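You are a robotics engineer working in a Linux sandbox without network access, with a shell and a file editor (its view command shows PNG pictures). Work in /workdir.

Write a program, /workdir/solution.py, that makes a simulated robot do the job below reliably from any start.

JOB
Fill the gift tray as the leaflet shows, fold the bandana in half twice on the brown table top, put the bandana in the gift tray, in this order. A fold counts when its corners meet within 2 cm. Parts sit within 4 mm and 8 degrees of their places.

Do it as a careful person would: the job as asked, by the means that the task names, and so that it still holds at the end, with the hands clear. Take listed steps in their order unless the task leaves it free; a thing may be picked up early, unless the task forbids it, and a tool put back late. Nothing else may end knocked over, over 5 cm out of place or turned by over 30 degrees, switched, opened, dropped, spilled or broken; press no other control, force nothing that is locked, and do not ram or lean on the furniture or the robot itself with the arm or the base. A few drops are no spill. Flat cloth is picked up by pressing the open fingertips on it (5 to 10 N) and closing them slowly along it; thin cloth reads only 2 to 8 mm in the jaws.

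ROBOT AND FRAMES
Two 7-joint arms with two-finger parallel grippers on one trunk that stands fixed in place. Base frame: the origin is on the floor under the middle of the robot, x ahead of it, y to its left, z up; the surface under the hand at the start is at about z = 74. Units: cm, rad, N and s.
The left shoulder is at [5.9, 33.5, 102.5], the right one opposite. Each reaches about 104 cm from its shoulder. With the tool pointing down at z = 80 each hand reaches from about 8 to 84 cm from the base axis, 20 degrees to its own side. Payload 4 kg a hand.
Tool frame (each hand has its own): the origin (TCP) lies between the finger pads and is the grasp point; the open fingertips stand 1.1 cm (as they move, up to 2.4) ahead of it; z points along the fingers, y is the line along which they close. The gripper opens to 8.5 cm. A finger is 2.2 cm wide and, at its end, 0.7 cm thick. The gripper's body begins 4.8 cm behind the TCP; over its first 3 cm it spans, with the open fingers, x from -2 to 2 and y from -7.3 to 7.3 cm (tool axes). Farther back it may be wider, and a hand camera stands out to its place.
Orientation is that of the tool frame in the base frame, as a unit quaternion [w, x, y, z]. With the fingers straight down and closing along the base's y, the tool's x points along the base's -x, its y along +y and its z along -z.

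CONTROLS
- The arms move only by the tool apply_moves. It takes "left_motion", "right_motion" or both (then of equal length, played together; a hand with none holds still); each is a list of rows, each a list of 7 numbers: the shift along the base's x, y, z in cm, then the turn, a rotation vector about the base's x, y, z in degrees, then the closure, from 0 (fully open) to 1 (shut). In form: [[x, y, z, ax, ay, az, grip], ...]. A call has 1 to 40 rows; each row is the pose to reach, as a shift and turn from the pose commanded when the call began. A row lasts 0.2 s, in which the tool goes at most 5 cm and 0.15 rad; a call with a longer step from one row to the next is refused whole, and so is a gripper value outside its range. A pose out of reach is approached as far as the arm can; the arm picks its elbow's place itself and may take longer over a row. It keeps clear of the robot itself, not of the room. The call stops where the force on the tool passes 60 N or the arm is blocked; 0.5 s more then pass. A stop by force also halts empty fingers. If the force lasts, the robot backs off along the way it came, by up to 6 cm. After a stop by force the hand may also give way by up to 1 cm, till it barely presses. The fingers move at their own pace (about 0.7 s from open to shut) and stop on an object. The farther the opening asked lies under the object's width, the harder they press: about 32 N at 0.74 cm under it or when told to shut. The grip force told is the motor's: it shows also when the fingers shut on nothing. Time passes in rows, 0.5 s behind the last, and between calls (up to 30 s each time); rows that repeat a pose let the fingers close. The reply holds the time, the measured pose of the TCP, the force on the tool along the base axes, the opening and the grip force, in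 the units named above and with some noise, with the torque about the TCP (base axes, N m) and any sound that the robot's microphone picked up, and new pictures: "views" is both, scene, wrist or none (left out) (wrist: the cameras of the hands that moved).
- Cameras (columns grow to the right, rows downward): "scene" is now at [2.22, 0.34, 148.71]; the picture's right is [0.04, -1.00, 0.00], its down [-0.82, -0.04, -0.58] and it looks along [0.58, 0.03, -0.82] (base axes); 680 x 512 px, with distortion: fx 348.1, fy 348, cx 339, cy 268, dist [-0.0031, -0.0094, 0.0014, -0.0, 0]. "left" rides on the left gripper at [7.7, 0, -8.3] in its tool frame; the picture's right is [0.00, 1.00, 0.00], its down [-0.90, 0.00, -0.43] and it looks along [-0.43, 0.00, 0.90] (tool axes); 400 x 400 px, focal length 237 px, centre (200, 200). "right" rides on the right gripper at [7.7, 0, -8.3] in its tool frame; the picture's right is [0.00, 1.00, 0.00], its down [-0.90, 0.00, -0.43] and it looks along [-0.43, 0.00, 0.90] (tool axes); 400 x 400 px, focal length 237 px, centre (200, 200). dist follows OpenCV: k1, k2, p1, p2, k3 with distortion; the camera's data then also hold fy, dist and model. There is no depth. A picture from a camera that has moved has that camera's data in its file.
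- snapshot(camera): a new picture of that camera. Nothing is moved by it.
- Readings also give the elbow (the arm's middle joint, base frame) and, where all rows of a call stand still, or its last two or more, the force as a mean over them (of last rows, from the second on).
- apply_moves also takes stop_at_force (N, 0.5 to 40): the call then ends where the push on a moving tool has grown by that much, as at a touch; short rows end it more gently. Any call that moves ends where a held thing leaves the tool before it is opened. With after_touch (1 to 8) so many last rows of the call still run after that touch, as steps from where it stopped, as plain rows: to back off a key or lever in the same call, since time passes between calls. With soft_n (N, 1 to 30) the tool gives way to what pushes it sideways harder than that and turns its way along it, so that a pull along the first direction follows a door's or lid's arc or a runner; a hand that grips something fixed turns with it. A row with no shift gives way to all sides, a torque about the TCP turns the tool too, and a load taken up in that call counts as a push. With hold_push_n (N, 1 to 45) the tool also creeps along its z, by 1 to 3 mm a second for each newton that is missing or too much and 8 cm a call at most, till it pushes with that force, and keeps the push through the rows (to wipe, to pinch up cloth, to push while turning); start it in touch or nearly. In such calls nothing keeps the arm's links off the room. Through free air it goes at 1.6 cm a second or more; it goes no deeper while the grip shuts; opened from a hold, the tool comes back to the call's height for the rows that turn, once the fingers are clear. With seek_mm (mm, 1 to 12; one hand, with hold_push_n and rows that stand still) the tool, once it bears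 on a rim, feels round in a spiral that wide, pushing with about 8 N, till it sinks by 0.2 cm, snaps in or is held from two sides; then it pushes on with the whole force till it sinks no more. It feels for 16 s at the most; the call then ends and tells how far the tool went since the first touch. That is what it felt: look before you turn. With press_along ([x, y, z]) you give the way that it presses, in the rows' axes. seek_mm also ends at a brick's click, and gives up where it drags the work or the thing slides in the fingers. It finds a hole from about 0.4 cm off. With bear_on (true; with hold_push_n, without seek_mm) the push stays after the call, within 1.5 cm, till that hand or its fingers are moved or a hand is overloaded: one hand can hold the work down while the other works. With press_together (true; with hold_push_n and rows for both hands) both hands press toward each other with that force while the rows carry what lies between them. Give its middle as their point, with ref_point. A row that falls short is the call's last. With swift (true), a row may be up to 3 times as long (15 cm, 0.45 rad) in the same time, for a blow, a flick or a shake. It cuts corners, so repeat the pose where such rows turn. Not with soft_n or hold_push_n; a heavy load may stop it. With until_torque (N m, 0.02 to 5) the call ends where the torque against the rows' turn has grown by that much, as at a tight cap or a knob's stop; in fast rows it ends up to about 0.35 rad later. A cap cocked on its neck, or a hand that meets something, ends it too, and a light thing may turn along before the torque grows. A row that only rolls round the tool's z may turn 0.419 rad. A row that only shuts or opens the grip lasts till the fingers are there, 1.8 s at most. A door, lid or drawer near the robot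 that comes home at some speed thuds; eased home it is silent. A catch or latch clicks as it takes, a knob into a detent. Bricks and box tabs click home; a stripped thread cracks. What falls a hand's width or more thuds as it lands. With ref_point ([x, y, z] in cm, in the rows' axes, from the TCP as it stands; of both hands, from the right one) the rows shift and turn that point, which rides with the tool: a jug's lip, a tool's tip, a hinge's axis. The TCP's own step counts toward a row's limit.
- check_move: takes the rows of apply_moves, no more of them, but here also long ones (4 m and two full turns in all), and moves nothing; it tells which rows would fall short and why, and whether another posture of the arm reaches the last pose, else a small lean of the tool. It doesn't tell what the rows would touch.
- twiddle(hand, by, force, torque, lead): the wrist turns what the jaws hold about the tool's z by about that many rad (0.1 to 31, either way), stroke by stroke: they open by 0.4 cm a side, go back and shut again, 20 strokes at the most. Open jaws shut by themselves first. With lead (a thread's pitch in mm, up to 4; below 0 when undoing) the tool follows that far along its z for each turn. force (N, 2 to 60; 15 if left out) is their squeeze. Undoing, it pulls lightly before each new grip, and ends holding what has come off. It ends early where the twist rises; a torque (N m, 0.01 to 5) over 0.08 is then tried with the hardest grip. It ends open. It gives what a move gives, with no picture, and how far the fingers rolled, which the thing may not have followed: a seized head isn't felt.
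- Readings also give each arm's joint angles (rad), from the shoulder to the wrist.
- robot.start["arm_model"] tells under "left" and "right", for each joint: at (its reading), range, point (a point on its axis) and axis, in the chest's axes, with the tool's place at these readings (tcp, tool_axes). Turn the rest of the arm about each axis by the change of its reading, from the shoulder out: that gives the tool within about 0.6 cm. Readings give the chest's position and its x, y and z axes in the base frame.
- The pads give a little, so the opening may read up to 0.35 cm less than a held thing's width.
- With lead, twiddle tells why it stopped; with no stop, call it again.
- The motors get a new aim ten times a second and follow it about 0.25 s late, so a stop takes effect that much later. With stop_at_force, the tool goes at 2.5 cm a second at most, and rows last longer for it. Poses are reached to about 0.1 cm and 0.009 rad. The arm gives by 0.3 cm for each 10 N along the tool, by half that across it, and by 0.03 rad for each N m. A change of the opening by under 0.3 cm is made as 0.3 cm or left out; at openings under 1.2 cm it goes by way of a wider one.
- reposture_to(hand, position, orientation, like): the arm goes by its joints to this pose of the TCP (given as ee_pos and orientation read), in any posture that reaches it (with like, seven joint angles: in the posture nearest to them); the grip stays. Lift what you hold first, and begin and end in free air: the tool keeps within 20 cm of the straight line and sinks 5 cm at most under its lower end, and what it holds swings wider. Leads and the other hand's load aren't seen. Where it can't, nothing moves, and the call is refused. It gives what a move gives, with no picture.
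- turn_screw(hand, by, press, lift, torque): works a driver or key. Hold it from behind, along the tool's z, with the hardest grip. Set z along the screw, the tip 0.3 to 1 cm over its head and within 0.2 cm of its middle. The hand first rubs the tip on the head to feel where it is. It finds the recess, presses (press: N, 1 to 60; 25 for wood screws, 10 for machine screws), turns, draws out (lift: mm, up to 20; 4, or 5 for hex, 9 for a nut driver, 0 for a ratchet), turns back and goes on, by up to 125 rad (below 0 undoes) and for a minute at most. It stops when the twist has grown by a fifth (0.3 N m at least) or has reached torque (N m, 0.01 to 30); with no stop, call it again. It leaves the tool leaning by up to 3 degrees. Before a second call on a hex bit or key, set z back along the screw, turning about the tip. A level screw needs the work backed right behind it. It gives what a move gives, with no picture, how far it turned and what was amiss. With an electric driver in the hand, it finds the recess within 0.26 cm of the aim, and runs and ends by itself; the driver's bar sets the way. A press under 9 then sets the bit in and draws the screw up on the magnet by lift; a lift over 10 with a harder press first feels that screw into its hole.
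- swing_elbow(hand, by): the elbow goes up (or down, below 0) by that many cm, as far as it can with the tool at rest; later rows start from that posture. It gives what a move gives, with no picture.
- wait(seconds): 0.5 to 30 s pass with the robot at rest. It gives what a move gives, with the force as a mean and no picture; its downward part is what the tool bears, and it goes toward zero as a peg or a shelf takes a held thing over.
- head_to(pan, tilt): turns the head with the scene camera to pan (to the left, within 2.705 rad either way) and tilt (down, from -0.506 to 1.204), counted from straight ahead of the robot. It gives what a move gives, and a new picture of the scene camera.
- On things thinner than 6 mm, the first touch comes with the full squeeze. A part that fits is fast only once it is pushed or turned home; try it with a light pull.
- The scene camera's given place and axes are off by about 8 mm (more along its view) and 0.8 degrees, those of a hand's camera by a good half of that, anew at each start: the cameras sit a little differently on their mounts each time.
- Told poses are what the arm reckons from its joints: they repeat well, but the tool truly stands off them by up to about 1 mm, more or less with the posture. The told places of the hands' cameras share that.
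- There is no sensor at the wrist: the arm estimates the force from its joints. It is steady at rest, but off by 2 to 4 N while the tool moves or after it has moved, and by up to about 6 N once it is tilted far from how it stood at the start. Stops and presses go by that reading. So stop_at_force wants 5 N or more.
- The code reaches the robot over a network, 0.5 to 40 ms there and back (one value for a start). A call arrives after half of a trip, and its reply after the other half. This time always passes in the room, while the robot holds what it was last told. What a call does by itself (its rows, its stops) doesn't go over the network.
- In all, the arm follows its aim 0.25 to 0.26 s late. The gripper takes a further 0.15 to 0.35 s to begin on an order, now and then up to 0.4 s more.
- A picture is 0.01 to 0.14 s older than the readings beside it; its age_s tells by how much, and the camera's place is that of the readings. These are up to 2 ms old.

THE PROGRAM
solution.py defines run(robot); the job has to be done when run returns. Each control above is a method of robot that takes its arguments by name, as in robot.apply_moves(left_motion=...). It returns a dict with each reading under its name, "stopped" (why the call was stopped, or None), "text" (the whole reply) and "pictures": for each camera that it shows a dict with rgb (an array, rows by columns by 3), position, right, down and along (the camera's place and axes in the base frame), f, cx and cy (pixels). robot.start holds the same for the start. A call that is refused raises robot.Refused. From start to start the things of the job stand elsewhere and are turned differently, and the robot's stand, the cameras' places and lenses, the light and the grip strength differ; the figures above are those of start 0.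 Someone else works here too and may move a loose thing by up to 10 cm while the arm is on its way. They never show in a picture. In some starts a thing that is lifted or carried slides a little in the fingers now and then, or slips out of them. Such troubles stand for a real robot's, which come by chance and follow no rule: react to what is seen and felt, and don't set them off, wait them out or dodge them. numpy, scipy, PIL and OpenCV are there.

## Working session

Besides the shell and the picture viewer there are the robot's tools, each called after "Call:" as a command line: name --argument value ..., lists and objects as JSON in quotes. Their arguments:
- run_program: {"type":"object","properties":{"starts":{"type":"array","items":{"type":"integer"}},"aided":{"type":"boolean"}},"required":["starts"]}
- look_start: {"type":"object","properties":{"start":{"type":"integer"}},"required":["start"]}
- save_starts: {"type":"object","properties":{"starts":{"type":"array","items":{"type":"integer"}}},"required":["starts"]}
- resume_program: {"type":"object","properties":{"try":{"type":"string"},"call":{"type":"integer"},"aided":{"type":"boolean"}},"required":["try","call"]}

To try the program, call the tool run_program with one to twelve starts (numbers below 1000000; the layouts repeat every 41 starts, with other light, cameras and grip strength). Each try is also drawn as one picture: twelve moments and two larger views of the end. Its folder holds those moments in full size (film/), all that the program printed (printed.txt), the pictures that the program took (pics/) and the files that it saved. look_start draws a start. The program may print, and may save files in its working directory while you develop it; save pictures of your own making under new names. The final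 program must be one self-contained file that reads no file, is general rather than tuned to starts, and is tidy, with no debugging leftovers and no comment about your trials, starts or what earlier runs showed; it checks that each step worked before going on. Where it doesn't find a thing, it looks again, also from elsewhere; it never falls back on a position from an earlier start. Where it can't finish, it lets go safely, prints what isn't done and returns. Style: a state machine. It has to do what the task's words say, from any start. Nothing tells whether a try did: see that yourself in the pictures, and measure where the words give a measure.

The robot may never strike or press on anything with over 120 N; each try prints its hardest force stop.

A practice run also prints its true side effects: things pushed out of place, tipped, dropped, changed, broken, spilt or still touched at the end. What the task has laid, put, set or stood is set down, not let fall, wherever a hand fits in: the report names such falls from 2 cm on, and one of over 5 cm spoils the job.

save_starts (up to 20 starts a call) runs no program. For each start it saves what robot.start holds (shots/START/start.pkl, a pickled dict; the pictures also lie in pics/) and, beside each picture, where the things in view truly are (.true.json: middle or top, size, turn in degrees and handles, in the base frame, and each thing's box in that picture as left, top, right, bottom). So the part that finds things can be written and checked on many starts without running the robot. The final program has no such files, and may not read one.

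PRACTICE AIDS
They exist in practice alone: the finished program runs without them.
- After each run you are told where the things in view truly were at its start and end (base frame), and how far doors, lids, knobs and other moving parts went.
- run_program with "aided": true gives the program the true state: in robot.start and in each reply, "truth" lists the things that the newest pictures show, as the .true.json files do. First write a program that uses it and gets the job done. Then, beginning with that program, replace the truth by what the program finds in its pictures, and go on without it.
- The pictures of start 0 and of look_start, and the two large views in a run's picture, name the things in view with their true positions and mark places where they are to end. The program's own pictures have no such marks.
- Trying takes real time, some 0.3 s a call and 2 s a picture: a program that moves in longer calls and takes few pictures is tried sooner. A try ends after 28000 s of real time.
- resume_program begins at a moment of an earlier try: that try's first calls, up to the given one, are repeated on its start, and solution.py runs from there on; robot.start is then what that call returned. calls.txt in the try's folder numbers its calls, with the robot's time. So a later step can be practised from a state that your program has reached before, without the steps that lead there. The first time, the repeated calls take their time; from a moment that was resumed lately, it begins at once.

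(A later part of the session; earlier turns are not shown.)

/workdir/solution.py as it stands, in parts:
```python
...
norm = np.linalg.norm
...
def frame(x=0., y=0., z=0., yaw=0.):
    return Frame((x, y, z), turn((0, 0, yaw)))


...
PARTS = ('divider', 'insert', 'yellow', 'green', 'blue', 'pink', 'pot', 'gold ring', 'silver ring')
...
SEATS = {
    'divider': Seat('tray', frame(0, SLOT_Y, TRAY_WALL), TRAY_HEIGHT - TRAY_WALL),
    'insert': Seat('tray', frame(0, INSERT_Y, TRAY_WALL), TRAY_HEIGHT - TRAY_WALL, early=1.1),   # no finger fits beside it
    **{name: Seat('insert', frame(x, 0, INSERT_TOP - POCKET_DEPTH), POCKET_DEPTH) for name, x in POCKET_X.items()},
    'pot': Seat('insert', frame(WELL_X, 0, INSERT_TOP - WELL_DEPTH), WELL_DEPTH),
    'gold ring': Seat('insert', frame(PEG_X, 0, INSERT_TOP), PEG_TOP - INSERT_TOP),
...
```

Call:
run_program --starts '[335,337,339,341,343,346,348,351,354,358,362,366]'

```text
start 335: the program ran to its end; ended at 500 s after 257 calls; force stops 0; side effects: none; picture: runs/140_start335/film.png
truly, at the start (base frame, cm): gift tray middle [71.5, -43.1, 75.5], turned -87.0 degrees; divider bar middle [73.5, -10.2, 75.8], turned -85.0 degrees; velvet insert middle [65.7, -14.4, 77.3], turned -87.0 degrees; yellow miniature middle [54.0, -24.9, 76.5], turned -10.0 degrees; green miniature middle [85.4, -10.3, 76.5], turned -1.0 degrees; blue miniature middle [51.4, -20.3, 76.5], turned -172.0 degrees; pink miniature middle [55.2, -16.7, 76.5], turned 81.0 degrees; hand cream pot middle [53.5, -7.3, 75.6], turned 42.0 degrees; gold scarf ring middle [65.4, 3.3, 74.7], turned -68.0 degrees; silver scarf ring middle [87.1, -4.9, 74.7], turned -6.0 degrees; bandana middle [62.2, 27.2, 74.2], its own corners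 [[44.5, 41.7, 74.2], [47.2, 10.1, 74.1], [79.7, 11.9, 74.3], [77.4, 44.9, 74.1]], 94% lying open; brown table top top [80.5, -3.0, 74.0], turned -90.0 degrees; gift tray top [67.7, -43.3, 74.4], turned -87.0 degrees
truly, at the end (base frame, cm): gift tray middle [71.8, -43.1, 75.5], turned -87.0 degrees; divider bar middle [78.5, -42.8, 76.2], turned -86.0 degrees; velvet insert middle [82.6, -42.7, 77.7], turned -86.0 degrees; yellow miniature middle [82.0, -34.5, 79.1], turned -86.0 degrees; green miniature middle [82.2, -37.6, 79.1], turned -86.0 degrees; blue miniature middle [82.4, -40.8, 79.1], turned 93.0 degrees; pink miniature middle [82.6, -43.8, 79.1], turned 94.0 degrees; hand cream pot middle [82.9, -47.5, 78.2], turned 12.0 degrees; gold scarf ring middle [83.1, -51.1, 78.9], turned -128.0 degrees; silver scarf ring middle [83.0, -51.1, 80.4], turned 16.0 degrees; bandana middle [68.0, -43.4, 74.8], its own corners [[75.1, -34.7, 74.8], [75.1, -34.8, 74.7], [75.2, -34.7, 74.5], [75.3, -34.8, 75.0]], 26% lying open; brown table top top [80.5, -3.0, 74.0], turned -90.0 degrees; gift tray top [68.0, -43.4, 74.4], turned -87.0 degrees
the tray is filled, and the folded bandana lies in it

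start 337: the program ran to its end; ended at 484 s after 265 calls; force stops 0; side effects: none; picture: runs/140_start337/film.png
truly, at the start (base frame, cm): gift tray middle [51.5, -42.2, 75.5], turned 81.0 degrees; divider bar middle [62.1, -12.8, 75.8], turned -87.0 degrees; velvet insert middle [55.1, -13.9, 77.3], turned -96.0 degrees; yellow miniature middle [30.9, -15.3, 76.5], turned -148.0 degrees; green miniature middle [36.0, -12.3, 76.5], turned -60.0 degrees; blue miniature middle [70.9, -17.2, 76.5], turned -170.0 degrees; pink miniature middle [72.3, -12.8, 76.5], turned -102.0 degrees; hand cream pot middle [40.0, -24.3, 75.6], turned -89.0 degrees; gold scarf ring middle [44.2, -12.0, 74.7], turned 147.0 degrees; silver scarf ring middle [43.2, -0.3, 74.7], turned 105.0 degrees; bandana middle [54.0, 23.3, 74.2], its own corners [[33.1, 32.6, 74.2], [44.1, 2.8, 74.1], [74.9, 13.1, 74.3], [64.1, 44.3, 74.1]], 94% lying open; brown table top top [65.5, -8.0, 74.0], turned -90.0 degrees; gift tray top [55.3, -42.8, 74.4], turned 81.0 degrees; leaflet middle [87.1, -39.5, 87.3], turned -93.0 degrees
truly, at the end (base frame, cm): gift tray middle [51.2, -41.8, 75.5], turned 80.0 degrees; divider bar middle [44.5, -40.6, 76.2], turned -99.0 degrees; velvet insert middle [40.4, -39.9, 77.7], turned 80.0 degrees; yellow miniature middle [39.0, -48.0, 79.1], turned 80.0 degrees; green miniature middle [39.5, -44.9, 79.1], turned -100.0 degrees; blue miniature middle [40.1, -41.8, 79.1], turned 80.0 degrees; pink miniature middle [40.6, -38.9, 79.1], turned -100.0 degrees; hand cream pot middle [41.2, -35.2, 78.2], turned -93.0 degrees; gold scarf ring middle [41.8, -31.7, 78.9], turned 153.0 degrees; silver scarf ring middle [41.8, -31.7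, 80.4], turned 117.0 degrees; bandana middle [55.0, -42.5, 74.8], its own corners [[63.7, -35.6, 74.8], [64.2, -35.9, 74.7], [64.3, -35.9, 74.5], [64.0, -35.7, 75.0]], 25% lying open; brown table top top [65.5, -8.0, 74.0], turned -90.0 degrees; gift tray top [55.0, -42.4, 74.4], turned 80.0 degrees
seat_part: the right hand was stopped: stopped in row 12 (right hand): the held thing left the tool; the commanded pose is now the measured one
the tray is filled, and the folded bandana lies in it

start 339: the program ran to its end; ended at 605 s after 319 calls; force stops 0; side effects: none; picture: runs/140_start339/film.png
truly, at the start (base frame, cm): gift tray middle [58.6, -44.2, 75.5], turned -61.0 degrees; divider bar middle [65.1, -10.0, 75.8], turned -86.0 degrees; velvet insert middle [55.6, -6.0, 77.3], turned 97.0 degrees; yellow miniature middle [68.7, -24.0, 76.5], turned 97.0 degrees; green miniature middle [79.3, -19.1, 76.5], turned -86.0 degrees; blue miniature middle [74.6, -3.5, 76.5], turned 65.0 degrees; pink miniature middle [57.8, -19.4, 76.5], turned -52.0 degrees; hand cream pot middle [39.9, -0.8, 75.6], turned 108.0 degrees; gold scarf ring middle [42.2, -21.3, 74.7], turned 133.0 degrees; silver scarf ring middle [45.4, -6.6, 74.7], turned 120.0 degrees; bandana middle [58.1, 29.1, 74.2], its own corners [[44.5, 47.5, 74.2], [39.3, 16.2, 74.1], [71.3, 9.9, 74.3], [77.2, 42.4, 74.1]], 94% lying open; brown table top top [70.5, -3.0, 74.0], turned -90.0 degrees; gift tray top [55.3, -46.1, 74.4], turned -61.0 degrees
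truly, at the end (base frame, cm): gift tray middle [64.2, -39.9, 75.5], turned -61.0 degrees; divider bar middle [70.2, -36.6, 76.2], turned -61.0 degrees; velvet insert middle [73.8, -34.6, 77.7], turned -61.0 degrees; yellow miniature middle [69.8, -27.4, 79.1], turned 118.0 degrees; green miniature middle [71.4, -30.1, 79.1], turned 119.0 degrees; blue miniature middle [72.8, -32.8, 79.1], turned -61.0 degrees; pink miniature middle [74.4, -35.6, 79.1], turned -62.0 degrees; hand cream pot middle [76.0, -38.7, 78.2], turned 93.0 degrees; gold scarf ring middle [77.9, -41.8, 78.9], turned 117.0 degrees; silver scarf ring middle [77.9, -41.9, 80.4], turned 122.0 degrees; bandana middle [60.9, -41.7, 74.8], its own corners [[63.9, -30.9, 74.7], [64.1, -31.0, 74.7], [64.2, -30.8, 74.5], [64.0, -30.9, 75.0]], 26% lying open; brown table top top [70.5, -3.0, 74.0], turned -90.0 degrees; gift tray top [60.9, -41.7, 74.4], turned -61.0 degrees
seat_part: the tray is not where it was
take_part: the right hand was stopped: stopped in row 2 (right hand): the held thing left the tool; the commanded pose is now the measured one
the tray is filled, and the folded bandana lies in it

start 341: the program ran to its end; ended at 524 s after 270 calls; force stops 0; side effects: none; picture: runs/140_start341/film.png
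truly, at the start (base frame, cm): gift tray middle [52.8, -39.3, 75.5], turned 172.0 degrees; divider bar middle [66.8, -4.4, 75.8], turned 88.0 degrees; velvet insert middle [56.2, -6.6, 77.3], turned -103.0 degrees; yellow miniature middle [74.1, -0.2, 76.5], turned -115.0 degrees; green miniature middle [44.3, -15.6, 76.5], turned 98.0 degrees; blue miniature middle [48.0, -4.0, 76.5], turned 85.0 degrees; pink miniature middle [44.5, -3.1, 76.5], turned 104.0 degrees; hand cream pot middle [40.3, -9.4, 75.6], turned 91.0 degrees; gold scarf ring middle [45.8, 7.8, 74.7], turned -34.0 degrees; silver scarf ring middle [69.3, 10.1, 74.7], turned -92.0 degrees; bandana middle [58.0, 31.6, 74.2], its own corners [[39.5, 45.1, 74.2], [43.9, 13.6, 74.1], [76.3, 17.2, 74.3], [72.2, 50.0, 74.1]], 94% lying open; brown table top top [70.5, 2.0, 74.0], turned -90.0 degrees; gift tray top [53.3, -35.6, 74.4], turned 172.0 degrees; leaflet middle [85.4, -32.7, 87.3], turned -101.0 degrees
truly, at the end (base frame, cm): gift tray middle [53.2, -39.8, 75.5], turned 172.0 degrees; divider bar middle [52.2, -46.6, 76.2], turned 172.0 degrees; velvet insert middle [51.5, -50.6, 77.7], turned 172.0 degrees; yellow miniature middle [59.6, -51.7, 79.1], turned 172.0 degrees; green miniature middle [56.6, -51.3, 79.1], turned -7.0 degrees; blue miniature middle [53.5, -50.9, 79.1], turned -7.0 degrees; pink miniature middle [50.4, -50.5, 79.1], turned -8.0 degrees; hand cream pot middle [46.8, -50.0, 78.2], turned 105.0 degrees; gold scarf ring middle [43.2, -49.5, 78.9], turned -35.0 degrees; silver scarf ring middle [43.2, -49.5, 80.4], turned -99.0 degrees; bandana middle [53.9, -36.0, 74.8], its own corners [[62.7, -28.8, 74.7], [62.7, -28.9, 74.6], [62.9, -29.1, 74.5], [62.9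, -29.1, 75.0]], 25% lying open; brown table top top [70.5, 2.0, 74.0], turned -90.0 degrees; gift tray top [53.7, -36.0, 74.4], turned 172.0 degrees
seat_part: the right hand was stopped: stopped in row 18 (right hand): the held thing left the tool; the commanded pose is now the measured one
the tray is filled, and the folded bandana lies in it

start 343: the program ran to its end; ended at 486 s after 256 calls; force stops 0; side effects: none; picture: runs/140_start343/film.png
truly, at the start (base frame, cm): gift tray middle [61.9, -49.1, 75.5], turned -25.0 degrees; divider bar middle [78.7, -11.7, 75.8], turned 97.0 degrees; velvet insert middle [63.2, -4.0, 77.3], turned -8.0 degrees; yellow miniature middle [38.7, -10.9, 76.5], turned -12.0 degrees; green miniature middle [63.2, -23.6, 76.5], turned -63.0 degrees; blue miniature middle [43.1, -0.3, 76.5], turned 13.0 degrees; pink miniature middle [57.7, -20.2, 76.5], turned 20.0 degrees; hand cream pot middle [46.1, -21.4, 75.6], turned -129.0 degrees; gold scarf ring middle [63.0, -12.7, 74.7], turned -47.0 degrees; silver scarf ring middle [52.6, -16.6, 74.7], turned -21.0 degrees; bandana middle [54.1, 26.2, 74.2], its own corners [[36.8, 41.2, 74.2], [38.6, 9.5, 74.1], [71.1, 10.3, 74.3], [69.9, 43.3, 74.1]], 93% lying open; brown table top top [70.5, -8.0, 74.0], turned -90.0 degrees; gift tray top [60.3, -52.5, 74.4], turned -25.0 degrees
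truly, at the end (base frame, cm): gift tray middle [62.6, -48.8, 75.5], turned -26.0 degrees; divider bar middle [65.5, -42.7, 76.2], turned 154.0 degrees; velvet insert middle [67.4, -39.2, 77.7], turned -26.0 degrees; yellow miniature middle [60.0, -35.6, 79.1], turned -26.0 degrees; green miniature middle [62.8, -37.0, 79.1], turned -25.0 degrees; blue miniature middle [65.6, -38.4, 79.1], turned -25.0 degrees; pink miniature middle [68.4, -39.7, 79.1], turned -24.0 degrees; hand cream pot middle [71.7, -41.2, 78.2], turned -135.0 degrees; silver scarf ring middle [74.9, -42.8, 80.4], turned -27.0 degrees; bandana middle [61.0, -52.4, 74.8], its own corners [[56.4, -42.3, 74.7], [56.8, -41.9, 74.6], [56.9, -41.8, 74.5], [56.5, -42.1, 75.0]], 25% lying open; brown table top top [70.5, -8.0, 74.0], turned -90.0 degrees; gift tray top [61.0, -52.3, 74.4], turned -26.0 degrees
the tray is filled, and the folded bandana lies in it

start 346: the program ran to its end; ended at 437 s after 233 calls; force stops 0; side effects: none; picture: runs/140_start346/film.png
truly, at the start (base frame, cm): gift tray middle [56.1, -55.6, 75.5], turned -116.0 degrees; divider bar middle [63.5, -25.3, 75.8], turned -89.0 degrees; velvet insert middle [56.6, -21.8, 77.3], turned -81.0 degrees; yellow miniature middle [52.8, -8.9, 76.5], turned -4.0 degrees; green miniature middle [67.6, -27.8, 76.5], turned 66.0 degrees; blue miniature middle [47.2, -24.1, 76.5], turned 167.0 degrees; pink miniature middle [53.9, -34.9, 76.5], turned 163.0 degrees; hand cream pot middle [45.5, -11.4, 75.6], turned -158.0 degrees; gold scarf ring middle [36.1, -33.3, 74.7], turned -47.0 degrees; silver scarf ring middle [69.0, -33.0, 74.7], turned -145.0 degrees; bandana middle [53.9, 11.7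, 74.2], its own corners [[37.3, 27.3, 74.2], [37.7, -4.4, 74.1], [70.3, -4.8, 74.3], [70.3, 28.2, 74.1]], 94% lying open; brown table top top [70.5, -18.0, 74.0], turned -90.0 degrees; gift tray top [52.6, -54.0, 74.4], turned -116.0 degrees
truly, at the end (base frame, cm): gift tray middle [56.8, -55.6, 75.5], turned -116.0 degrees; divider bar middle [63.0, -58.6, 76.2], turned -116.0 degrees; velvet insert middle [66.7, -60.4, 77.7], turned -116.0 degrees; yellow miniature middle [70.2, -53.0, 79.1], turned 64.0 degrees; green miniature middle [68.9, -55.9, 79.1], turned 64.0 degrees; blue miniature middle [67.5, -58.6, 79.1], turned -116.0 degrees; pink miniature middle [66.1, -61.4, 79.1], turned -115.0 degrees; hand cream pot middle [64.6, -64.7, 78.2], turned -153.0 degrees; gold scarf ring middle [63.0, -68.0, 78.9], turned -43.0 degrees; silver scarf ring middle [63.1, -68.0, 80.4], turned -166.0 degrees; bandana middle [53.7, -54.2, 74.8], its own corners [[64.2, -50.2, 74.7], [64.4, -50.4, 74.7], [64.5, -50.5, 74.5], [64.4, -50.4, 75.0]], 25% lying open; brown table top top [70.5, -18.0, 74.0], turned -90.0 degrees; gift tray top [53.4, -54.0, 74.4], turned -116.0 degrees
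the tray is filled, and the folded bandana lies in it

start 348: the program ran to its end; ended at 468 s after 252 calls; force stops 0; side effects: none; picture: runs/140_start348/film.png
truly, at the start (base frame, cm): gift tray middle [50.8, -41.7, 75.5], turned 1.0 degrees; divider bar middle [59.5, -5.8, 75.8], turned -86.0 degrees; velvet insert middle [51.9, -10.6, 77.3], turned 102.0 degrees; yellow miniature middle [66.3, -18.5, 76.5], turned 159.0 degrees; green miniature middle [37.0, -15.1, 76.5], turned 73.0 degrees; blue miniature middle [49.0, 3.4, 76.5], turned 105.0 degrees; pink miniature middle [41.1, -13.4, 76.5], turned -114.0 degrees; hand cream pot middle [34.4, 2.1, 75.6], turned 113.0 degrees; gold scarf ring middle [35.0, -6.9, 74.7], turned 161.0 degrees; silver scarf ring middle [65.1, -5.0, 74.7], turned 76.0 degrees; bandana middle [50.7, 31.3, 74.2], its own corners [[30.8, 42.5, 74.2], [38.9, 11.8, 74.1], [70.6, 19.2, 74.3], [62.6, 51.3, 74.1]], 94% lying open; brown table top top [65.5, -3.0, 74.0], turned -90.0 degrees; gift tray top [50.9, -45.5, 74.4], turned 1.0 degrees; leaflet middle [86.2, -35.5, 87.3], turned -105.0 degrees
truly, at the end (base frame, cm): gift tray middle [51.6, -41.4, 75.5], turned 1.0 degrees; divider bar middle [51.6, -34.6, 76.2], turned -179.0 degrees; velvet insert middle [51.6, -30.4, 77.7], turned 1.0 degrees; yellow miniature middle [43.3, -30.6, 79.1], turned -179.0 degrees; green miniature middle [46.4, -30.5, 79.1], turned 1.0 degrees; blue miniature middle [49.5, -30.5, 79.1], turned 1.0 degrees; pink miniature middle [52.6, -30.4, 79.1], turned -179.0 degrees; hand cream pot middle [56.3, -30.3, 78.2], turned 112.0 degrees; gold scarf ring middle [59.9, -30.4, 78.9], turned 160.0 degrees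; silver scarf ring middle [59.9, -30.4, 80.4], turned 81.0 degrees; bandana middle [51.8, -45.3, 74.8], its own corners [[43.7, -37.5, 74.7], [43.9, -37.2, 74.7], [43.9, -37.1, 74.5], [43.8, -37.3, 75.0]], 25% lying open; brown table top top [65.5, -3.0, 74.0], turned -90.0 degrees; gift tray top [51.7, -45.2, 74.4], turned 1.0 degrees
the tray is filled, and the folded bandana lies in it

start 351: the program ran to its end; ended at 453 s after 233 calls; force stops 0; side effects: none; picture: runs/140_start351/film.png
truly, at the start (base frame, cm): gift tray middle [53.0, -50.8, 75.5], turned -112.0 degrees; divider bar middle [51.8, -31.0, 75.8], turned 178.0 degrees; velvet insert middle [49.5, -14.7, 77.3], turned 170.0 degrees; yellow miniature middle [62.3, -26.3, 76.5], turned -133.0 degrees; green miniature middle [37.3, -28.7, 76.5], turned 129.0 degrees; blue miniature middle [45.3, -22.2, 76.5], turned -24.0 degrees; pink miniature middle [33.1, -17.9, 76.5], turned -60.0 degrees; hand cream pot middle [56.7, -25.7, 75.6], turned -141.0 degrees; gold scarf ring middle [67.4, -20.6, 74.7], turned -88.0 degrees; silver scarf ring middle [60.8, -4.4, 74.7], turned 15.0 degrees; bandana middle [50.3, 20.3, 74.2], its own corners [[33.8, 36.1, 74.2], [34.0, 4.3, 74.1], [66.6, 3.6, 74.3], [66.9, 36.7, 74.1]], 94% lying open; brown table top top [65.5, -13.0, 74.0], turned -90.0 degrees; gift tray top [49.5, -49.4, 74.4], turned -112.0 degrees; leaflet middle [86.4, -43.9, 87.3], turned -79.0 degrees
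truly, at the end (base frame, cm): gift tray middle [53.7, -50.7, 75.5], turned -112.0 degrees; divider bar middle [60.0, -53.2, 76.2], turned -111.0 degrees; velvet insert middle [63.7, -54.8, 77.7], turned -112.0 degrees; yellow miniature middle [66.7, -47.2, 79.1], turned -112.0 degrees; green miniature middle [65.5, -50.0, 79.1], turned 68.0 degrees; blue miniature middle [64.3, -52.9, 79.1], turned 68.0 degrees; pink miniature middle [63.2, -55.8, 79.1], turned -112.0 degrees; hand cream pot middle [61.9, -59.2, 78.2], turned -134.0 degrees; gold scarf ring middle [60.5, -62.6, 78.9], turned -83.0 degrees; silver scarf ring middle [60.5, -62.6, 80.4], turned 16.0 degrees; bandana middle [50.0, -49.3, 74.8], its own corners [[60.2, -44.7, 74.8], [60.3, -44.8, 74.7], [60.4, -44.9, 74.5], [60.4, -44.8, 75.0]], 26% lying open; brown table top top [65.5, -13.0, 74.0], turned -90.0 degrees; gift tray top [50.1, -49.3, 74.4], turned -112.0 degrees
the tray is filled, and the folded bandana lies in it

start 354: the program ran to its end; ended at 499 s after 259 calls; force stops 0; side effects: none; picture: runs/140_start354/film.png
truly, at the start (base frame, cm): gift tray middle [64.3, -49.5, 75.5], turned 10.0 degrees; divider bar middle [70.6, -17.3, 75.8], turned -68.0 degrees; velvet insert middle [60.8, -21.7, 77.3], turned 96.0 degrees; yellow miniature middle [52.8, -21.2, 76.5], turned 86.0 degrees; green miniature middle [76.3, -29.9, 76.5], turned -157.0 degrees; blue miniature middle [42.5, -33.1, 76.5], turned 136.0 degrees; pink miniature middle [53.4, -13.5, 76.5], turned -26.0 degrees; hand cream pot middle [46.2, -12.5, 75.6], turned -140.0 degrees; gold scarf ring middle [56.8, -7.3, 74.7], turned -176.0 degrees; silver scarf ring middle [47.9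, -31.5, 74.7], turned -175.0 degrees; bandana middle [60.8, 19.8, 74.2], its own corners [[40.4, 30.0, 74.2], [49.9, -0.2, 74.1], [81.3, 8.6, 74.3], [71.8, 40.3, 74.1]], 94% lying open; brown table top top [75.5, -13.0, 74.0], turned -90.0 degrees; gift tray top [65.0, -53.2, 74.4], turned 10.0 degrees
truly, at the end (base frame, cm): gift tray middle [65.0, -49.0, 75.5], turned 9.0 degrees; divider bar middle [64.0, -42.3, 76.2], turned 9.0 degrees; velvet insert middle [63.2, -38.3, 77.7], turned 9.0 degrees; yellow miniature middle [55.1, -39.5, 79.1], turned 9.0 degrees; green miniature middle [58.1, -39.0, 79.1], turned -171.0 degrees; blue miniature middle [61.2, -38.5, 79.1], turned -171.0 degrees; pink miniature middle [64.3, -38.1, 79.1], turned 9.0 degrees; hand cream pot middle [67.9, -37.6, 78.2], turned -139.0 degrees; silver scarf ring middle [71.4, -36.9, 80.4], turned 177.0 degrees; bandana middle [65.4, -52.8, 74.8], its own corners [[56.2, -46.2, 74.7], [56.4, -46.0, 74.6], [56.5, -45.7, 74.5], [56.4, -46.0, 75.0]], 25% lying open; brown table top top [75.5, -13.0, 74.0], turned -90.0 degrees; gift tray top [65.6, -52.8, 74.4], turned 9.0 degrees
the tray is filled, and the folded bandana lies in it

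start 358: the program ran to its end; ended at 461 s after 234 calls; force stops 0; side effects: none; picture: runs/140_start358/film.png
truly, at the start (base frame, cm): gift tray middle [53.7, -52.3, 75.5], turned -103.0 degrees; divider bar middle [66.1, -21.9, 75.8], turned -95.0 degrees; velvet insert middle [59.6, -19.1, 77.3], turned -91.0 degrees; yellow miniature middle [43.0, -17.9, 76.5], turned 56.0 degrees; green miniature middle [41.1, -26.3, 76.5], turned -47.0 degrees; blue miniature middle [47.0, -34.9, 76.5], turned -103.0 degrees; pink miniature middle [52.2, -11.0, 76.5], turned -175.0 degrees; hand cream pot middle [47.6, -5.6, 75.6], turned 77.0 degrees; gold scarf ring middle [46.4, -24.5, 74.7], turned -46.0 degrees; silver scarf ring middle [50.6, -17.8, 74.7], turned 92.0 degrees; bandana middle [58.1, 19.2, 74.2], its own corners [[37.9, 30.0, 74.2], [46.8, -0.5, 74.1], [78.3, 7.7, 74.3], [69.5, 39.6, 74.1]], 94% lying open; brown table top top [70.5, -13.0, 74.0], turned -90.0 degrees; gift tray top [50.0, -51.4, 74.4], turned -103.0 degrees; leaflet middle [89.7, -47.4, 87.3], turned -102.0 degrees
truly, at the end (base frame, cm): gift tray middle [54.3, -52.1, 75.5], turned -103.0 degrees; divider bar middle [61.0, -53.6, 76.2], turned -102.0 degrees; velvet insert middle [64.9, -54.6, 77.7], turned -103.0 degrees; yellow miniature middle [66.7, -46.5, 79.1], turned 77.0 degrees; green miniature middle [66.0, -49.6, 79.1], turned -103.0 degrees; blue miniature middle [65.3, -52.6, 79.1], turned -103.0 degrees; pink miniature middle [64.6, -55.6, 79.1], turned 77.0 degrees; hand cream pot middle [63.8, -59.1, 78.2], turned 80.0 degrees; gold scarf ring middle [63.0, -62.7, 78.9], turned -78.0 degrees; silver scarf ring middle [63.0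, -62.6, 80.4], turned 89.0 degrees; bandana middle [50.5, -50.9, 74.8], its own corners [[59.5, -44.5, 74.8], [60.0, -44.4, 74.6], [60.1, -44.7, 74.5], [59.6, -44.6, 75.0]], 25% lying open; brown table top top [70.5, -13.0, 74.0], turned -90.0 degrees; gift tray top [50.6, -51.3, 74.4], turned -103.0 degrees
the tray is filled, and the folded bandana lies in it

start 362: the program ran to its end; ended at 487 s after 244 calls; force stops 0; side effects: none; picture: runs/140_start362/film.png
truly, at the start (base frame, cm): gift tray middle [56.2, -54.4, 75.5], turned -54.0 degrees; divider bar middle [69.1, -18.4, 75.8], turned -89.0 degrees; velvet insert middle [59.3, -17.1, 77.3], turned -104.0 degrees; yellow miniature middle [37.9, 0.6, 76.5], turned -179.0 degrees; green miniature middle [73.8, -8.8, 76.5], turned -170.0 degrees; blue miniature middle [49.1, -33.3, 76.5], turned 18.0 degrees; pink miniature middle [47.6, -8.1, 76.5], turned -26.0 degrees; hand cream pot middle [33.0, -28.3, 75.6], turned 9.0 degrees; gold scarf ring middle [37.9, -22.1, 74.7], turned 46.0 degrees; silver scarf ring middle [46.0, -15.5, 74.7], turned 132.0 degrees; bandana middle [54.5, 18.9, 74.2], its own corners [[36.2, 32.5, 74.2], [40.3, 1.0, 74.1], [72.7, 4.4, 74.3], [68.9, 37.2, 74.1]], 94% lying open; brown table top top [70.5, -13.0, 74.0], turned -90.0 degrees; gift tray top [53.2, -56.7, 74.4], turned -54.0 degrees
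truly, at the end (base frame, cm): gift tray middle [56.7, -54.3, 75.5], turned -68.0 degrees; divider bar middle [63.0, -51.8, 76.2], turned -68.0 degrees; velvet insert middle [66.8, -50.2, 77.7], turned -68.0 degrees; yellow miniature middle [63.7, -42.6, 79.1], turned 112.0 degrees; green miniature middle [64.8, -45.5, 79.1], turned 112.0 degrees; blue miniature middle [66.0, -48.4, 79.1], turned -68.0 degrees; pink miniature middle [67.2, -51.2, 79.1], turned -67.0 degrees; hand cream pot middle [68.6, -54.6, 78.2], turned -5.0 degrees; gold scarf ring middle [69.9, -57.9, 78.9], turned 28.0 degrees; silver scarf ring middle [69.9, -58.0, 80.4], turned 114.0 degrees; bandana middle [53.1, -55.7, 74.8], its own corners [[57.5, -45.3, 74.8], [57.6, -45.3, 74.6], [57.7, -45.4, 74.5], [57.7, -45.2, 75.0]], 25% lying open; brown table top top [70.5, -13.0, 74.0], turned -90.0 degrees; gift tray top [53.2, -55.7, 74.4], turned -68.0 degrees
the tray is filled, and the folded bandana lies in it

start 366: the program ran to its end; ended at 450 s after 234 calls; force stops 0; side effects: none; picture: runs/140_start366/film.png
truly, at the start (base frame, cm): gift tray middle [49.5, -47.3, 75.5], turned -162.0 degrees; divider bar middle [68.2, -6.9, 75.8], turned -91.0 degrees; velvet insert middle [56.7, -4.1, 77.3], turned 120.0 degrees; yellow miniature middle [51.0, -24.4, 76.5], turned -58.0 degrees; green miniature middle [40.0, -1.6, 76.5], turned 66.0 degrees; blue miniature middle [46.2, -4.0, 76.5], turned 130.0 degrees; pink miniature middle [41.1, -6.7, 76.5], turned 50.0 degrees; hand cream pot middle [36.0, -19.6, 75.6], turned 70.0 degrees; gold scarf ring middle [45.3, -22.4, 74.7], turned -148.0 degrees; silver scarf ring middle [51.4, -19.7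, 74.7], turned 161.0 degrees; bandana middle [56.9, 27.2, 74.2], its own corners [[39.6, 42.2, 74.2], [41.4, 10.4, 74.1], [74.0, 11.4, 74.3], [72.6, 44.4, 74.1]], 94% lying open; brown table top top [70.5, -3.0, 74.0], turned -90.0 degrees; gift tray top [48.4, -43.7, 74.4], turned -162.0 degrees
truly, at the end (base frame, cm): gift tray middle [50.1, -47.6, 75.5], turned -162.0 degrees; divider bar middle [52.1, -54.2, 76.2], turned 18.0 degrees; velvet insert middle [53.3, -58.1, 77.7], turned -162.0 degrees; yellow miniature middle [61.2, -55.7, 79.1], turned 18.0 degrees; green miniature middle [58.2, -56.6, 79.1], turned 18.0 degrees; blue miniature middle [55.3, -57.5, 79.1], turned -162.0 degrees; pink miniature middle [52.3, -58.4, 79.1], turned 18.0 degrees; hand cream pot middle [48.9, -59.5, 78.2], turned 68.0 degrees; gold scarf ring middle [45.3, -60.6, 78.9], turned -149.0 degrees; silver scarf ring middle [45.4, -60.6, 80.4], turned 157.0 degrees; bandana middle [48.9, -43.8, 74.8], its own corners [[53.7, -33.9, 74.8], [54.1, -33.6, 74.7], [54.1, -33.6, 74.5], [53.8, -33.7, 75.0]], 26% lying open; brown table top top [70.5, -3.0, 74.0], turned -90.0 degrees; gift tray top [49.0, -44.0, 74.4], turned -162.0 degrees
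the tray is filled, and the folded bandana lies in it
```

```bash
cd /workdir; cmp solution.py tmp/final_1712.py && cmp solution.py runs/140_start339/solution.py && echo same; grep -n -A14 '^SEATS' src/b_things.py; grep -n '^POCKET_X' src/b_things.py; cat > tmp/chk140.py <<'E'
import numpy as np
# tray, divider, insert, yellow, green, blue, pink, pot, gold, silver (x,y,yaw), corners
R={
335:([(71.8,-43.1,-87),(78.5,-42.8,-86),(82.6,-42.7,-86),(82.0,-34.5,-86),(82.2,-37.6,-86),(82.4,-40.8,93),(82.6,-43.8,94),(82.9,-47.5),(83.1,-51.1),(83.0,-51.1)],[(75.1,-34.7,74.8),(75.1,-34.8,74.7),(75.2,-34.7,74.5),(75.3,-34.8,75)]),
337:([(51.2,-41.8,80),(44.5,-40.6,-99),(40.4,-39.9,80),(39.0,-48.0,80),(39.5,-44.9,-100),(40.1,-41.8,80),(40.6,-38.9,-100),(41.2,-35.2),(41.8,-31.7),(41.8,-31.7)],[(63.7,-35.6,74.8),(64.2,-35.9,74.7),(64.3,-35.9,74.5),(64.0,-35.7,75)]),
339:([(64.2,-39.9,-61),(70.2,-36.6,-61),(73.8,-34.6,-61),(69.8,-27.4,118),(71.4,-30.1,119),(72.8,-32.8,-61),(74.4,-35.6,-62),(76.0,-38.7),(77.9,-41.8),(77.9,-41.9)],[(63.9,-30.9,74.7),(64.1,-31.0,74.7),(64.2,-30.8,74.5),(64.0,-30.9,75)]),
341:([(53.2,-39.8,172),(52.2,-46.6,172),(51.5,-50.6,172),(59.6,-51.7,172),(56.6,-51.3,-7),(53.5,-50.9,-7),(50.4,-50.5,-8),(46.8,-50.0),(43.2,-49.5),(43.2,-49.5)],[(62.7,-28.8,74.7),(62.7,-28.9,74.6),(62.9,-29.1,74.5),(62.9,-29.1,75)]),
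343:([(62.6,-48.8,-26),(65.5,-42.7,154),(67.4,-39.2,-26),(60.0,-35.6,-26),(62.8,-37.0,-25),(65.6,-38.4,-25),(68.4,-39.7,-24),(71.7,-41.2),None,(74.9,-42.8)],[(56.4,-42.3,74.7),(56.8,-41.9,74.6),(56.9,-41.8,74.5),(56.5,-42.1,75)]),
346:([(56.8,-55.6,-116),(63.0,-58.6,-116),(66.7,-60.4,-116),(70.2,-53.0,64),(68.9,-55.9,64),(67.5,-58.6,-116),(66.1,-61.4,-115),(64.6,-64.7),(63.0,-68.0),(63.1,-68.0)],[(64.2,-50.2,74.7),(64.4,-50.4,74.7),(64.5,-50.5,74.5),(64.4,-50.4,75)]),
348:([(51.6,-41.4,1),(51.6,-34.6,-179),(51.6,-30.4,1),(43.3,-30.6,-179),(46.4,-30.5,1),(49.5,-30.5,1),(52.6,-30.4,-179),(56.3,-30.3),(59.9,-30.4),(59.9,-30.4)],[(43.7,-37.5,74.7),(43.9,-37.2,74.7),(43.9,-37.1,74.5),(43.8,-37.3,75)]),
351:([(53.7,-50.7,-112),(60.0,-53.2,-111),(63.7,-54.8,-112),(66.7,-47.2,-112),(65.5,-50.0,68),(64.3,-52.9,68),(63.2,-55.8,-112),(61.9,-59.2),(60.5,-62.6),(60.5,-62.6)],[(60.2,-44.7,74.8),(60.3,-44.8,74.7),(60.4,-44.9,74.5),(60.4,-44.8,75)]),
354:([(65.0,-49.0,9),(64.0,-42.3,9),(63.2,-38.3,9),(55.1,-39.5,9),(58.1,-39.0,-171),(61.2,-38.5,-171),(64.3,-38.1,9),(67.9,-37.6),None,(71.4,-36.9)],[(56.2,-46.2,74.7),(56.4,-46.0,74.6),(56.5,-45.7,74.5),(56.4,-46.0,75)]),
358:([(54.3,-52.1,-103),(61.0,-53.6,-102),(64.9,-54.6,-103),(66.7,-46.5,77),(66.0,-49.6,-103),(65.3,-52.6,-103),(64.6,-55.6,77),(63.8,-59.1),(63.0,-62.7),(63.0,-62.6)],[(59.5,-44.5,74.8),(60.0,-44.4,74.6),(60.1,-44.7,74.5),(59.6,-44.6,75)]),
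362:([(56.7,-54.3,-68),(63.0,-51.8,-68),(66.8,-50.2,-68),(63.7,-42.6,112),(64.8,-45.5,112),(66.0,-48.4,-68),(67.2,-51.2,-67),(68.6,-54.6),(69.9,-57.9),(69.9,-58.0)],[(57.5,-45.3,74.8),(57.6,-45.3,74.6),(57.7,-45.4,74.5),(57.7,-45.2,75)]),
366:([(50.1,-47.6,-162),(52.1,-54.2,18),(53.3,-58.1,-162),(61.2,-55.7,18),(58.2,-56.6,18),(55.3,-57.5,-162),(52.3,-58.4,18),(48.9,-59.5),(45.3,-60.6),(45.4,-60.6)],[(53.7,-33.9,74.8),(54.1,-33.6,74.7),(54.1,-33.6,74.5),(53.8,-33.7,75)])}
G={}; exec(open('/workdir/solution.py').read(),G); frame,SEATS,PARTS=G['frame'],G['SEATS'],G['PARTS']
for s,(P,c) in R.items():
    T=dict(zip(('tray',)+PARTS,P)); e=[];a=[]
    for n in PARTS:
        if T[n] is None: continue
        h=T[SEATS[n].host]; goal=frame(h[0],h[1],0,h[2])@SEATS[n].pose
        e.append((round(10*np.linalg.norm(goal.p[:2]-T[n][:2]),1),n))
        if len(T[n])>2: a.append(abs((T[n][2]-h[2]+90)%180-90))
    c=np.array(c); print(s,'worst part mm',max(e),'deg',max(a),'corners cm %.1f'%np.linalg.norm(c[:,None]-c[None],axis=2).max())
E
python3 tmp/chk140.py; cat runs/140_start339/printed.txt
```

```text
same
9:POCKET_X = {'yellow': -8.2, 'green': -5.1, 'blue': -2., 'pink': 1.1}
335 worst part mm (np.float64(2.3), 'divider') deg 1 corners cm 0.5
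337 worst part mm (np.float64(1.2), 'divider') deg 1 corners cm 0.7
339 worst part mm (np.float64(1.4), 'gold ring') deg 1 corners cm 0.5
341 worst part mm (np.float64(1.9), 'insert') deg 1 corners cm 0.5
343 worst part mm (np.float64(1.9), 'divider') deg 2 corners cm 0.7
346 worst part mm (np.float64(1.4), 'insert') deg 1 corners cm 0.5
348 worst part mm (np.float64(2.4), 'insert') deg 0 corners cm 0.5
351 worst part mm (np.float64(1.6), 'divider') deg 1 corners cm 0.5
354 worst part mm (np.float64(1.7), 'divider') deg 0 corners cm 0.6
358 worst part mm (np.float64(1.8), 'silver ring') deg 1 corners cm 0.7
362 worst part mm (np.float64(1.6), 'divider') deg 1 corners cm 0.5
366 worst part mm (np.float64(2.3), 'insert') deg 0 corners cm 0.6
seat_part: the tray is not where it was
take_part: the right hand was stopped: stopped in row 2 (right hand): the held thing left the tool; the commanded pose is now the measured one
the tray is filled, and the folded bandana lies in it
```

View /workdir/runs/140_start339/film.png

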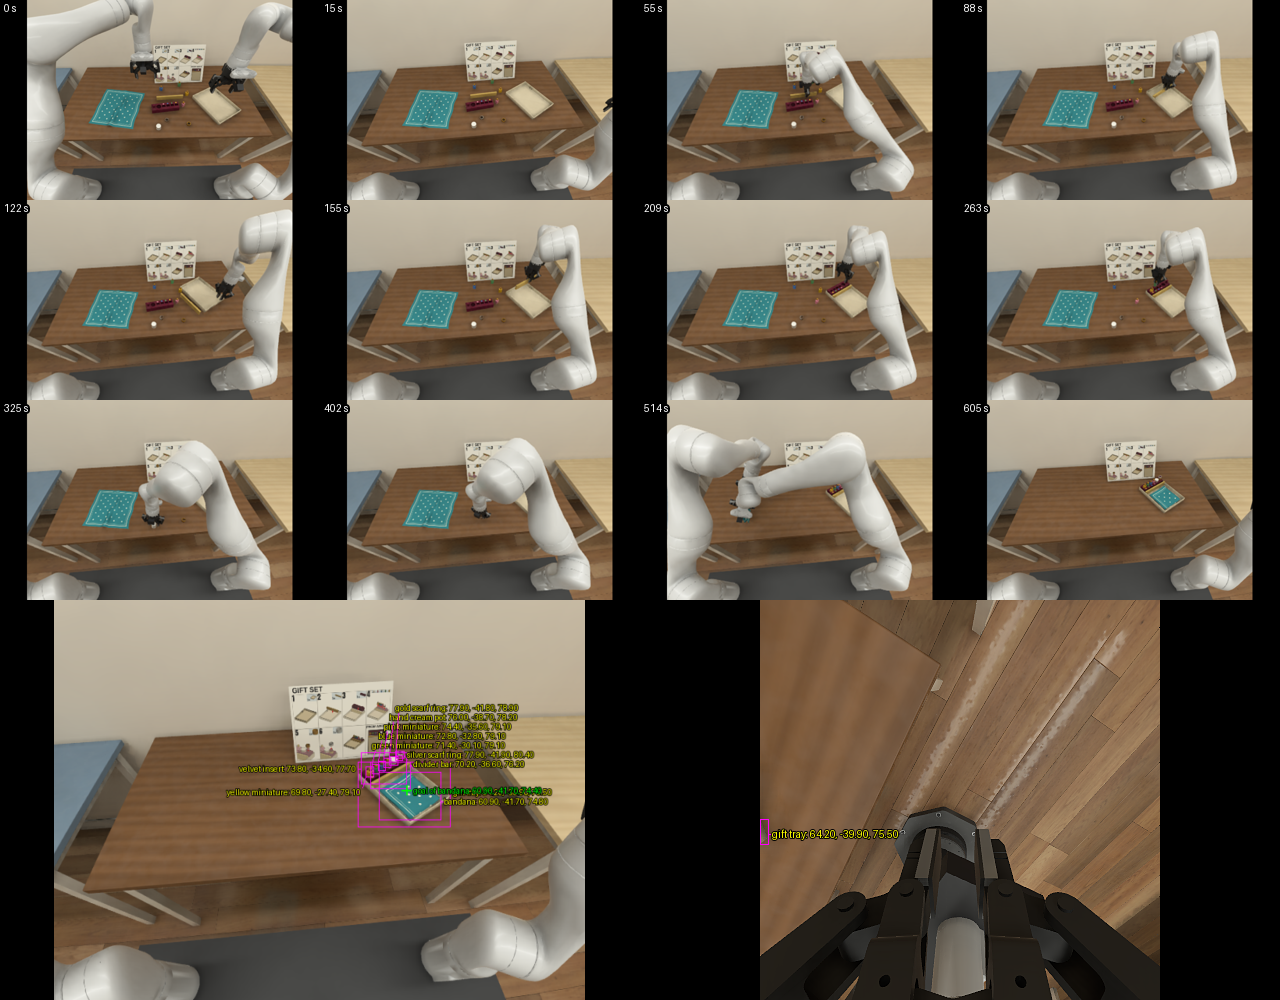

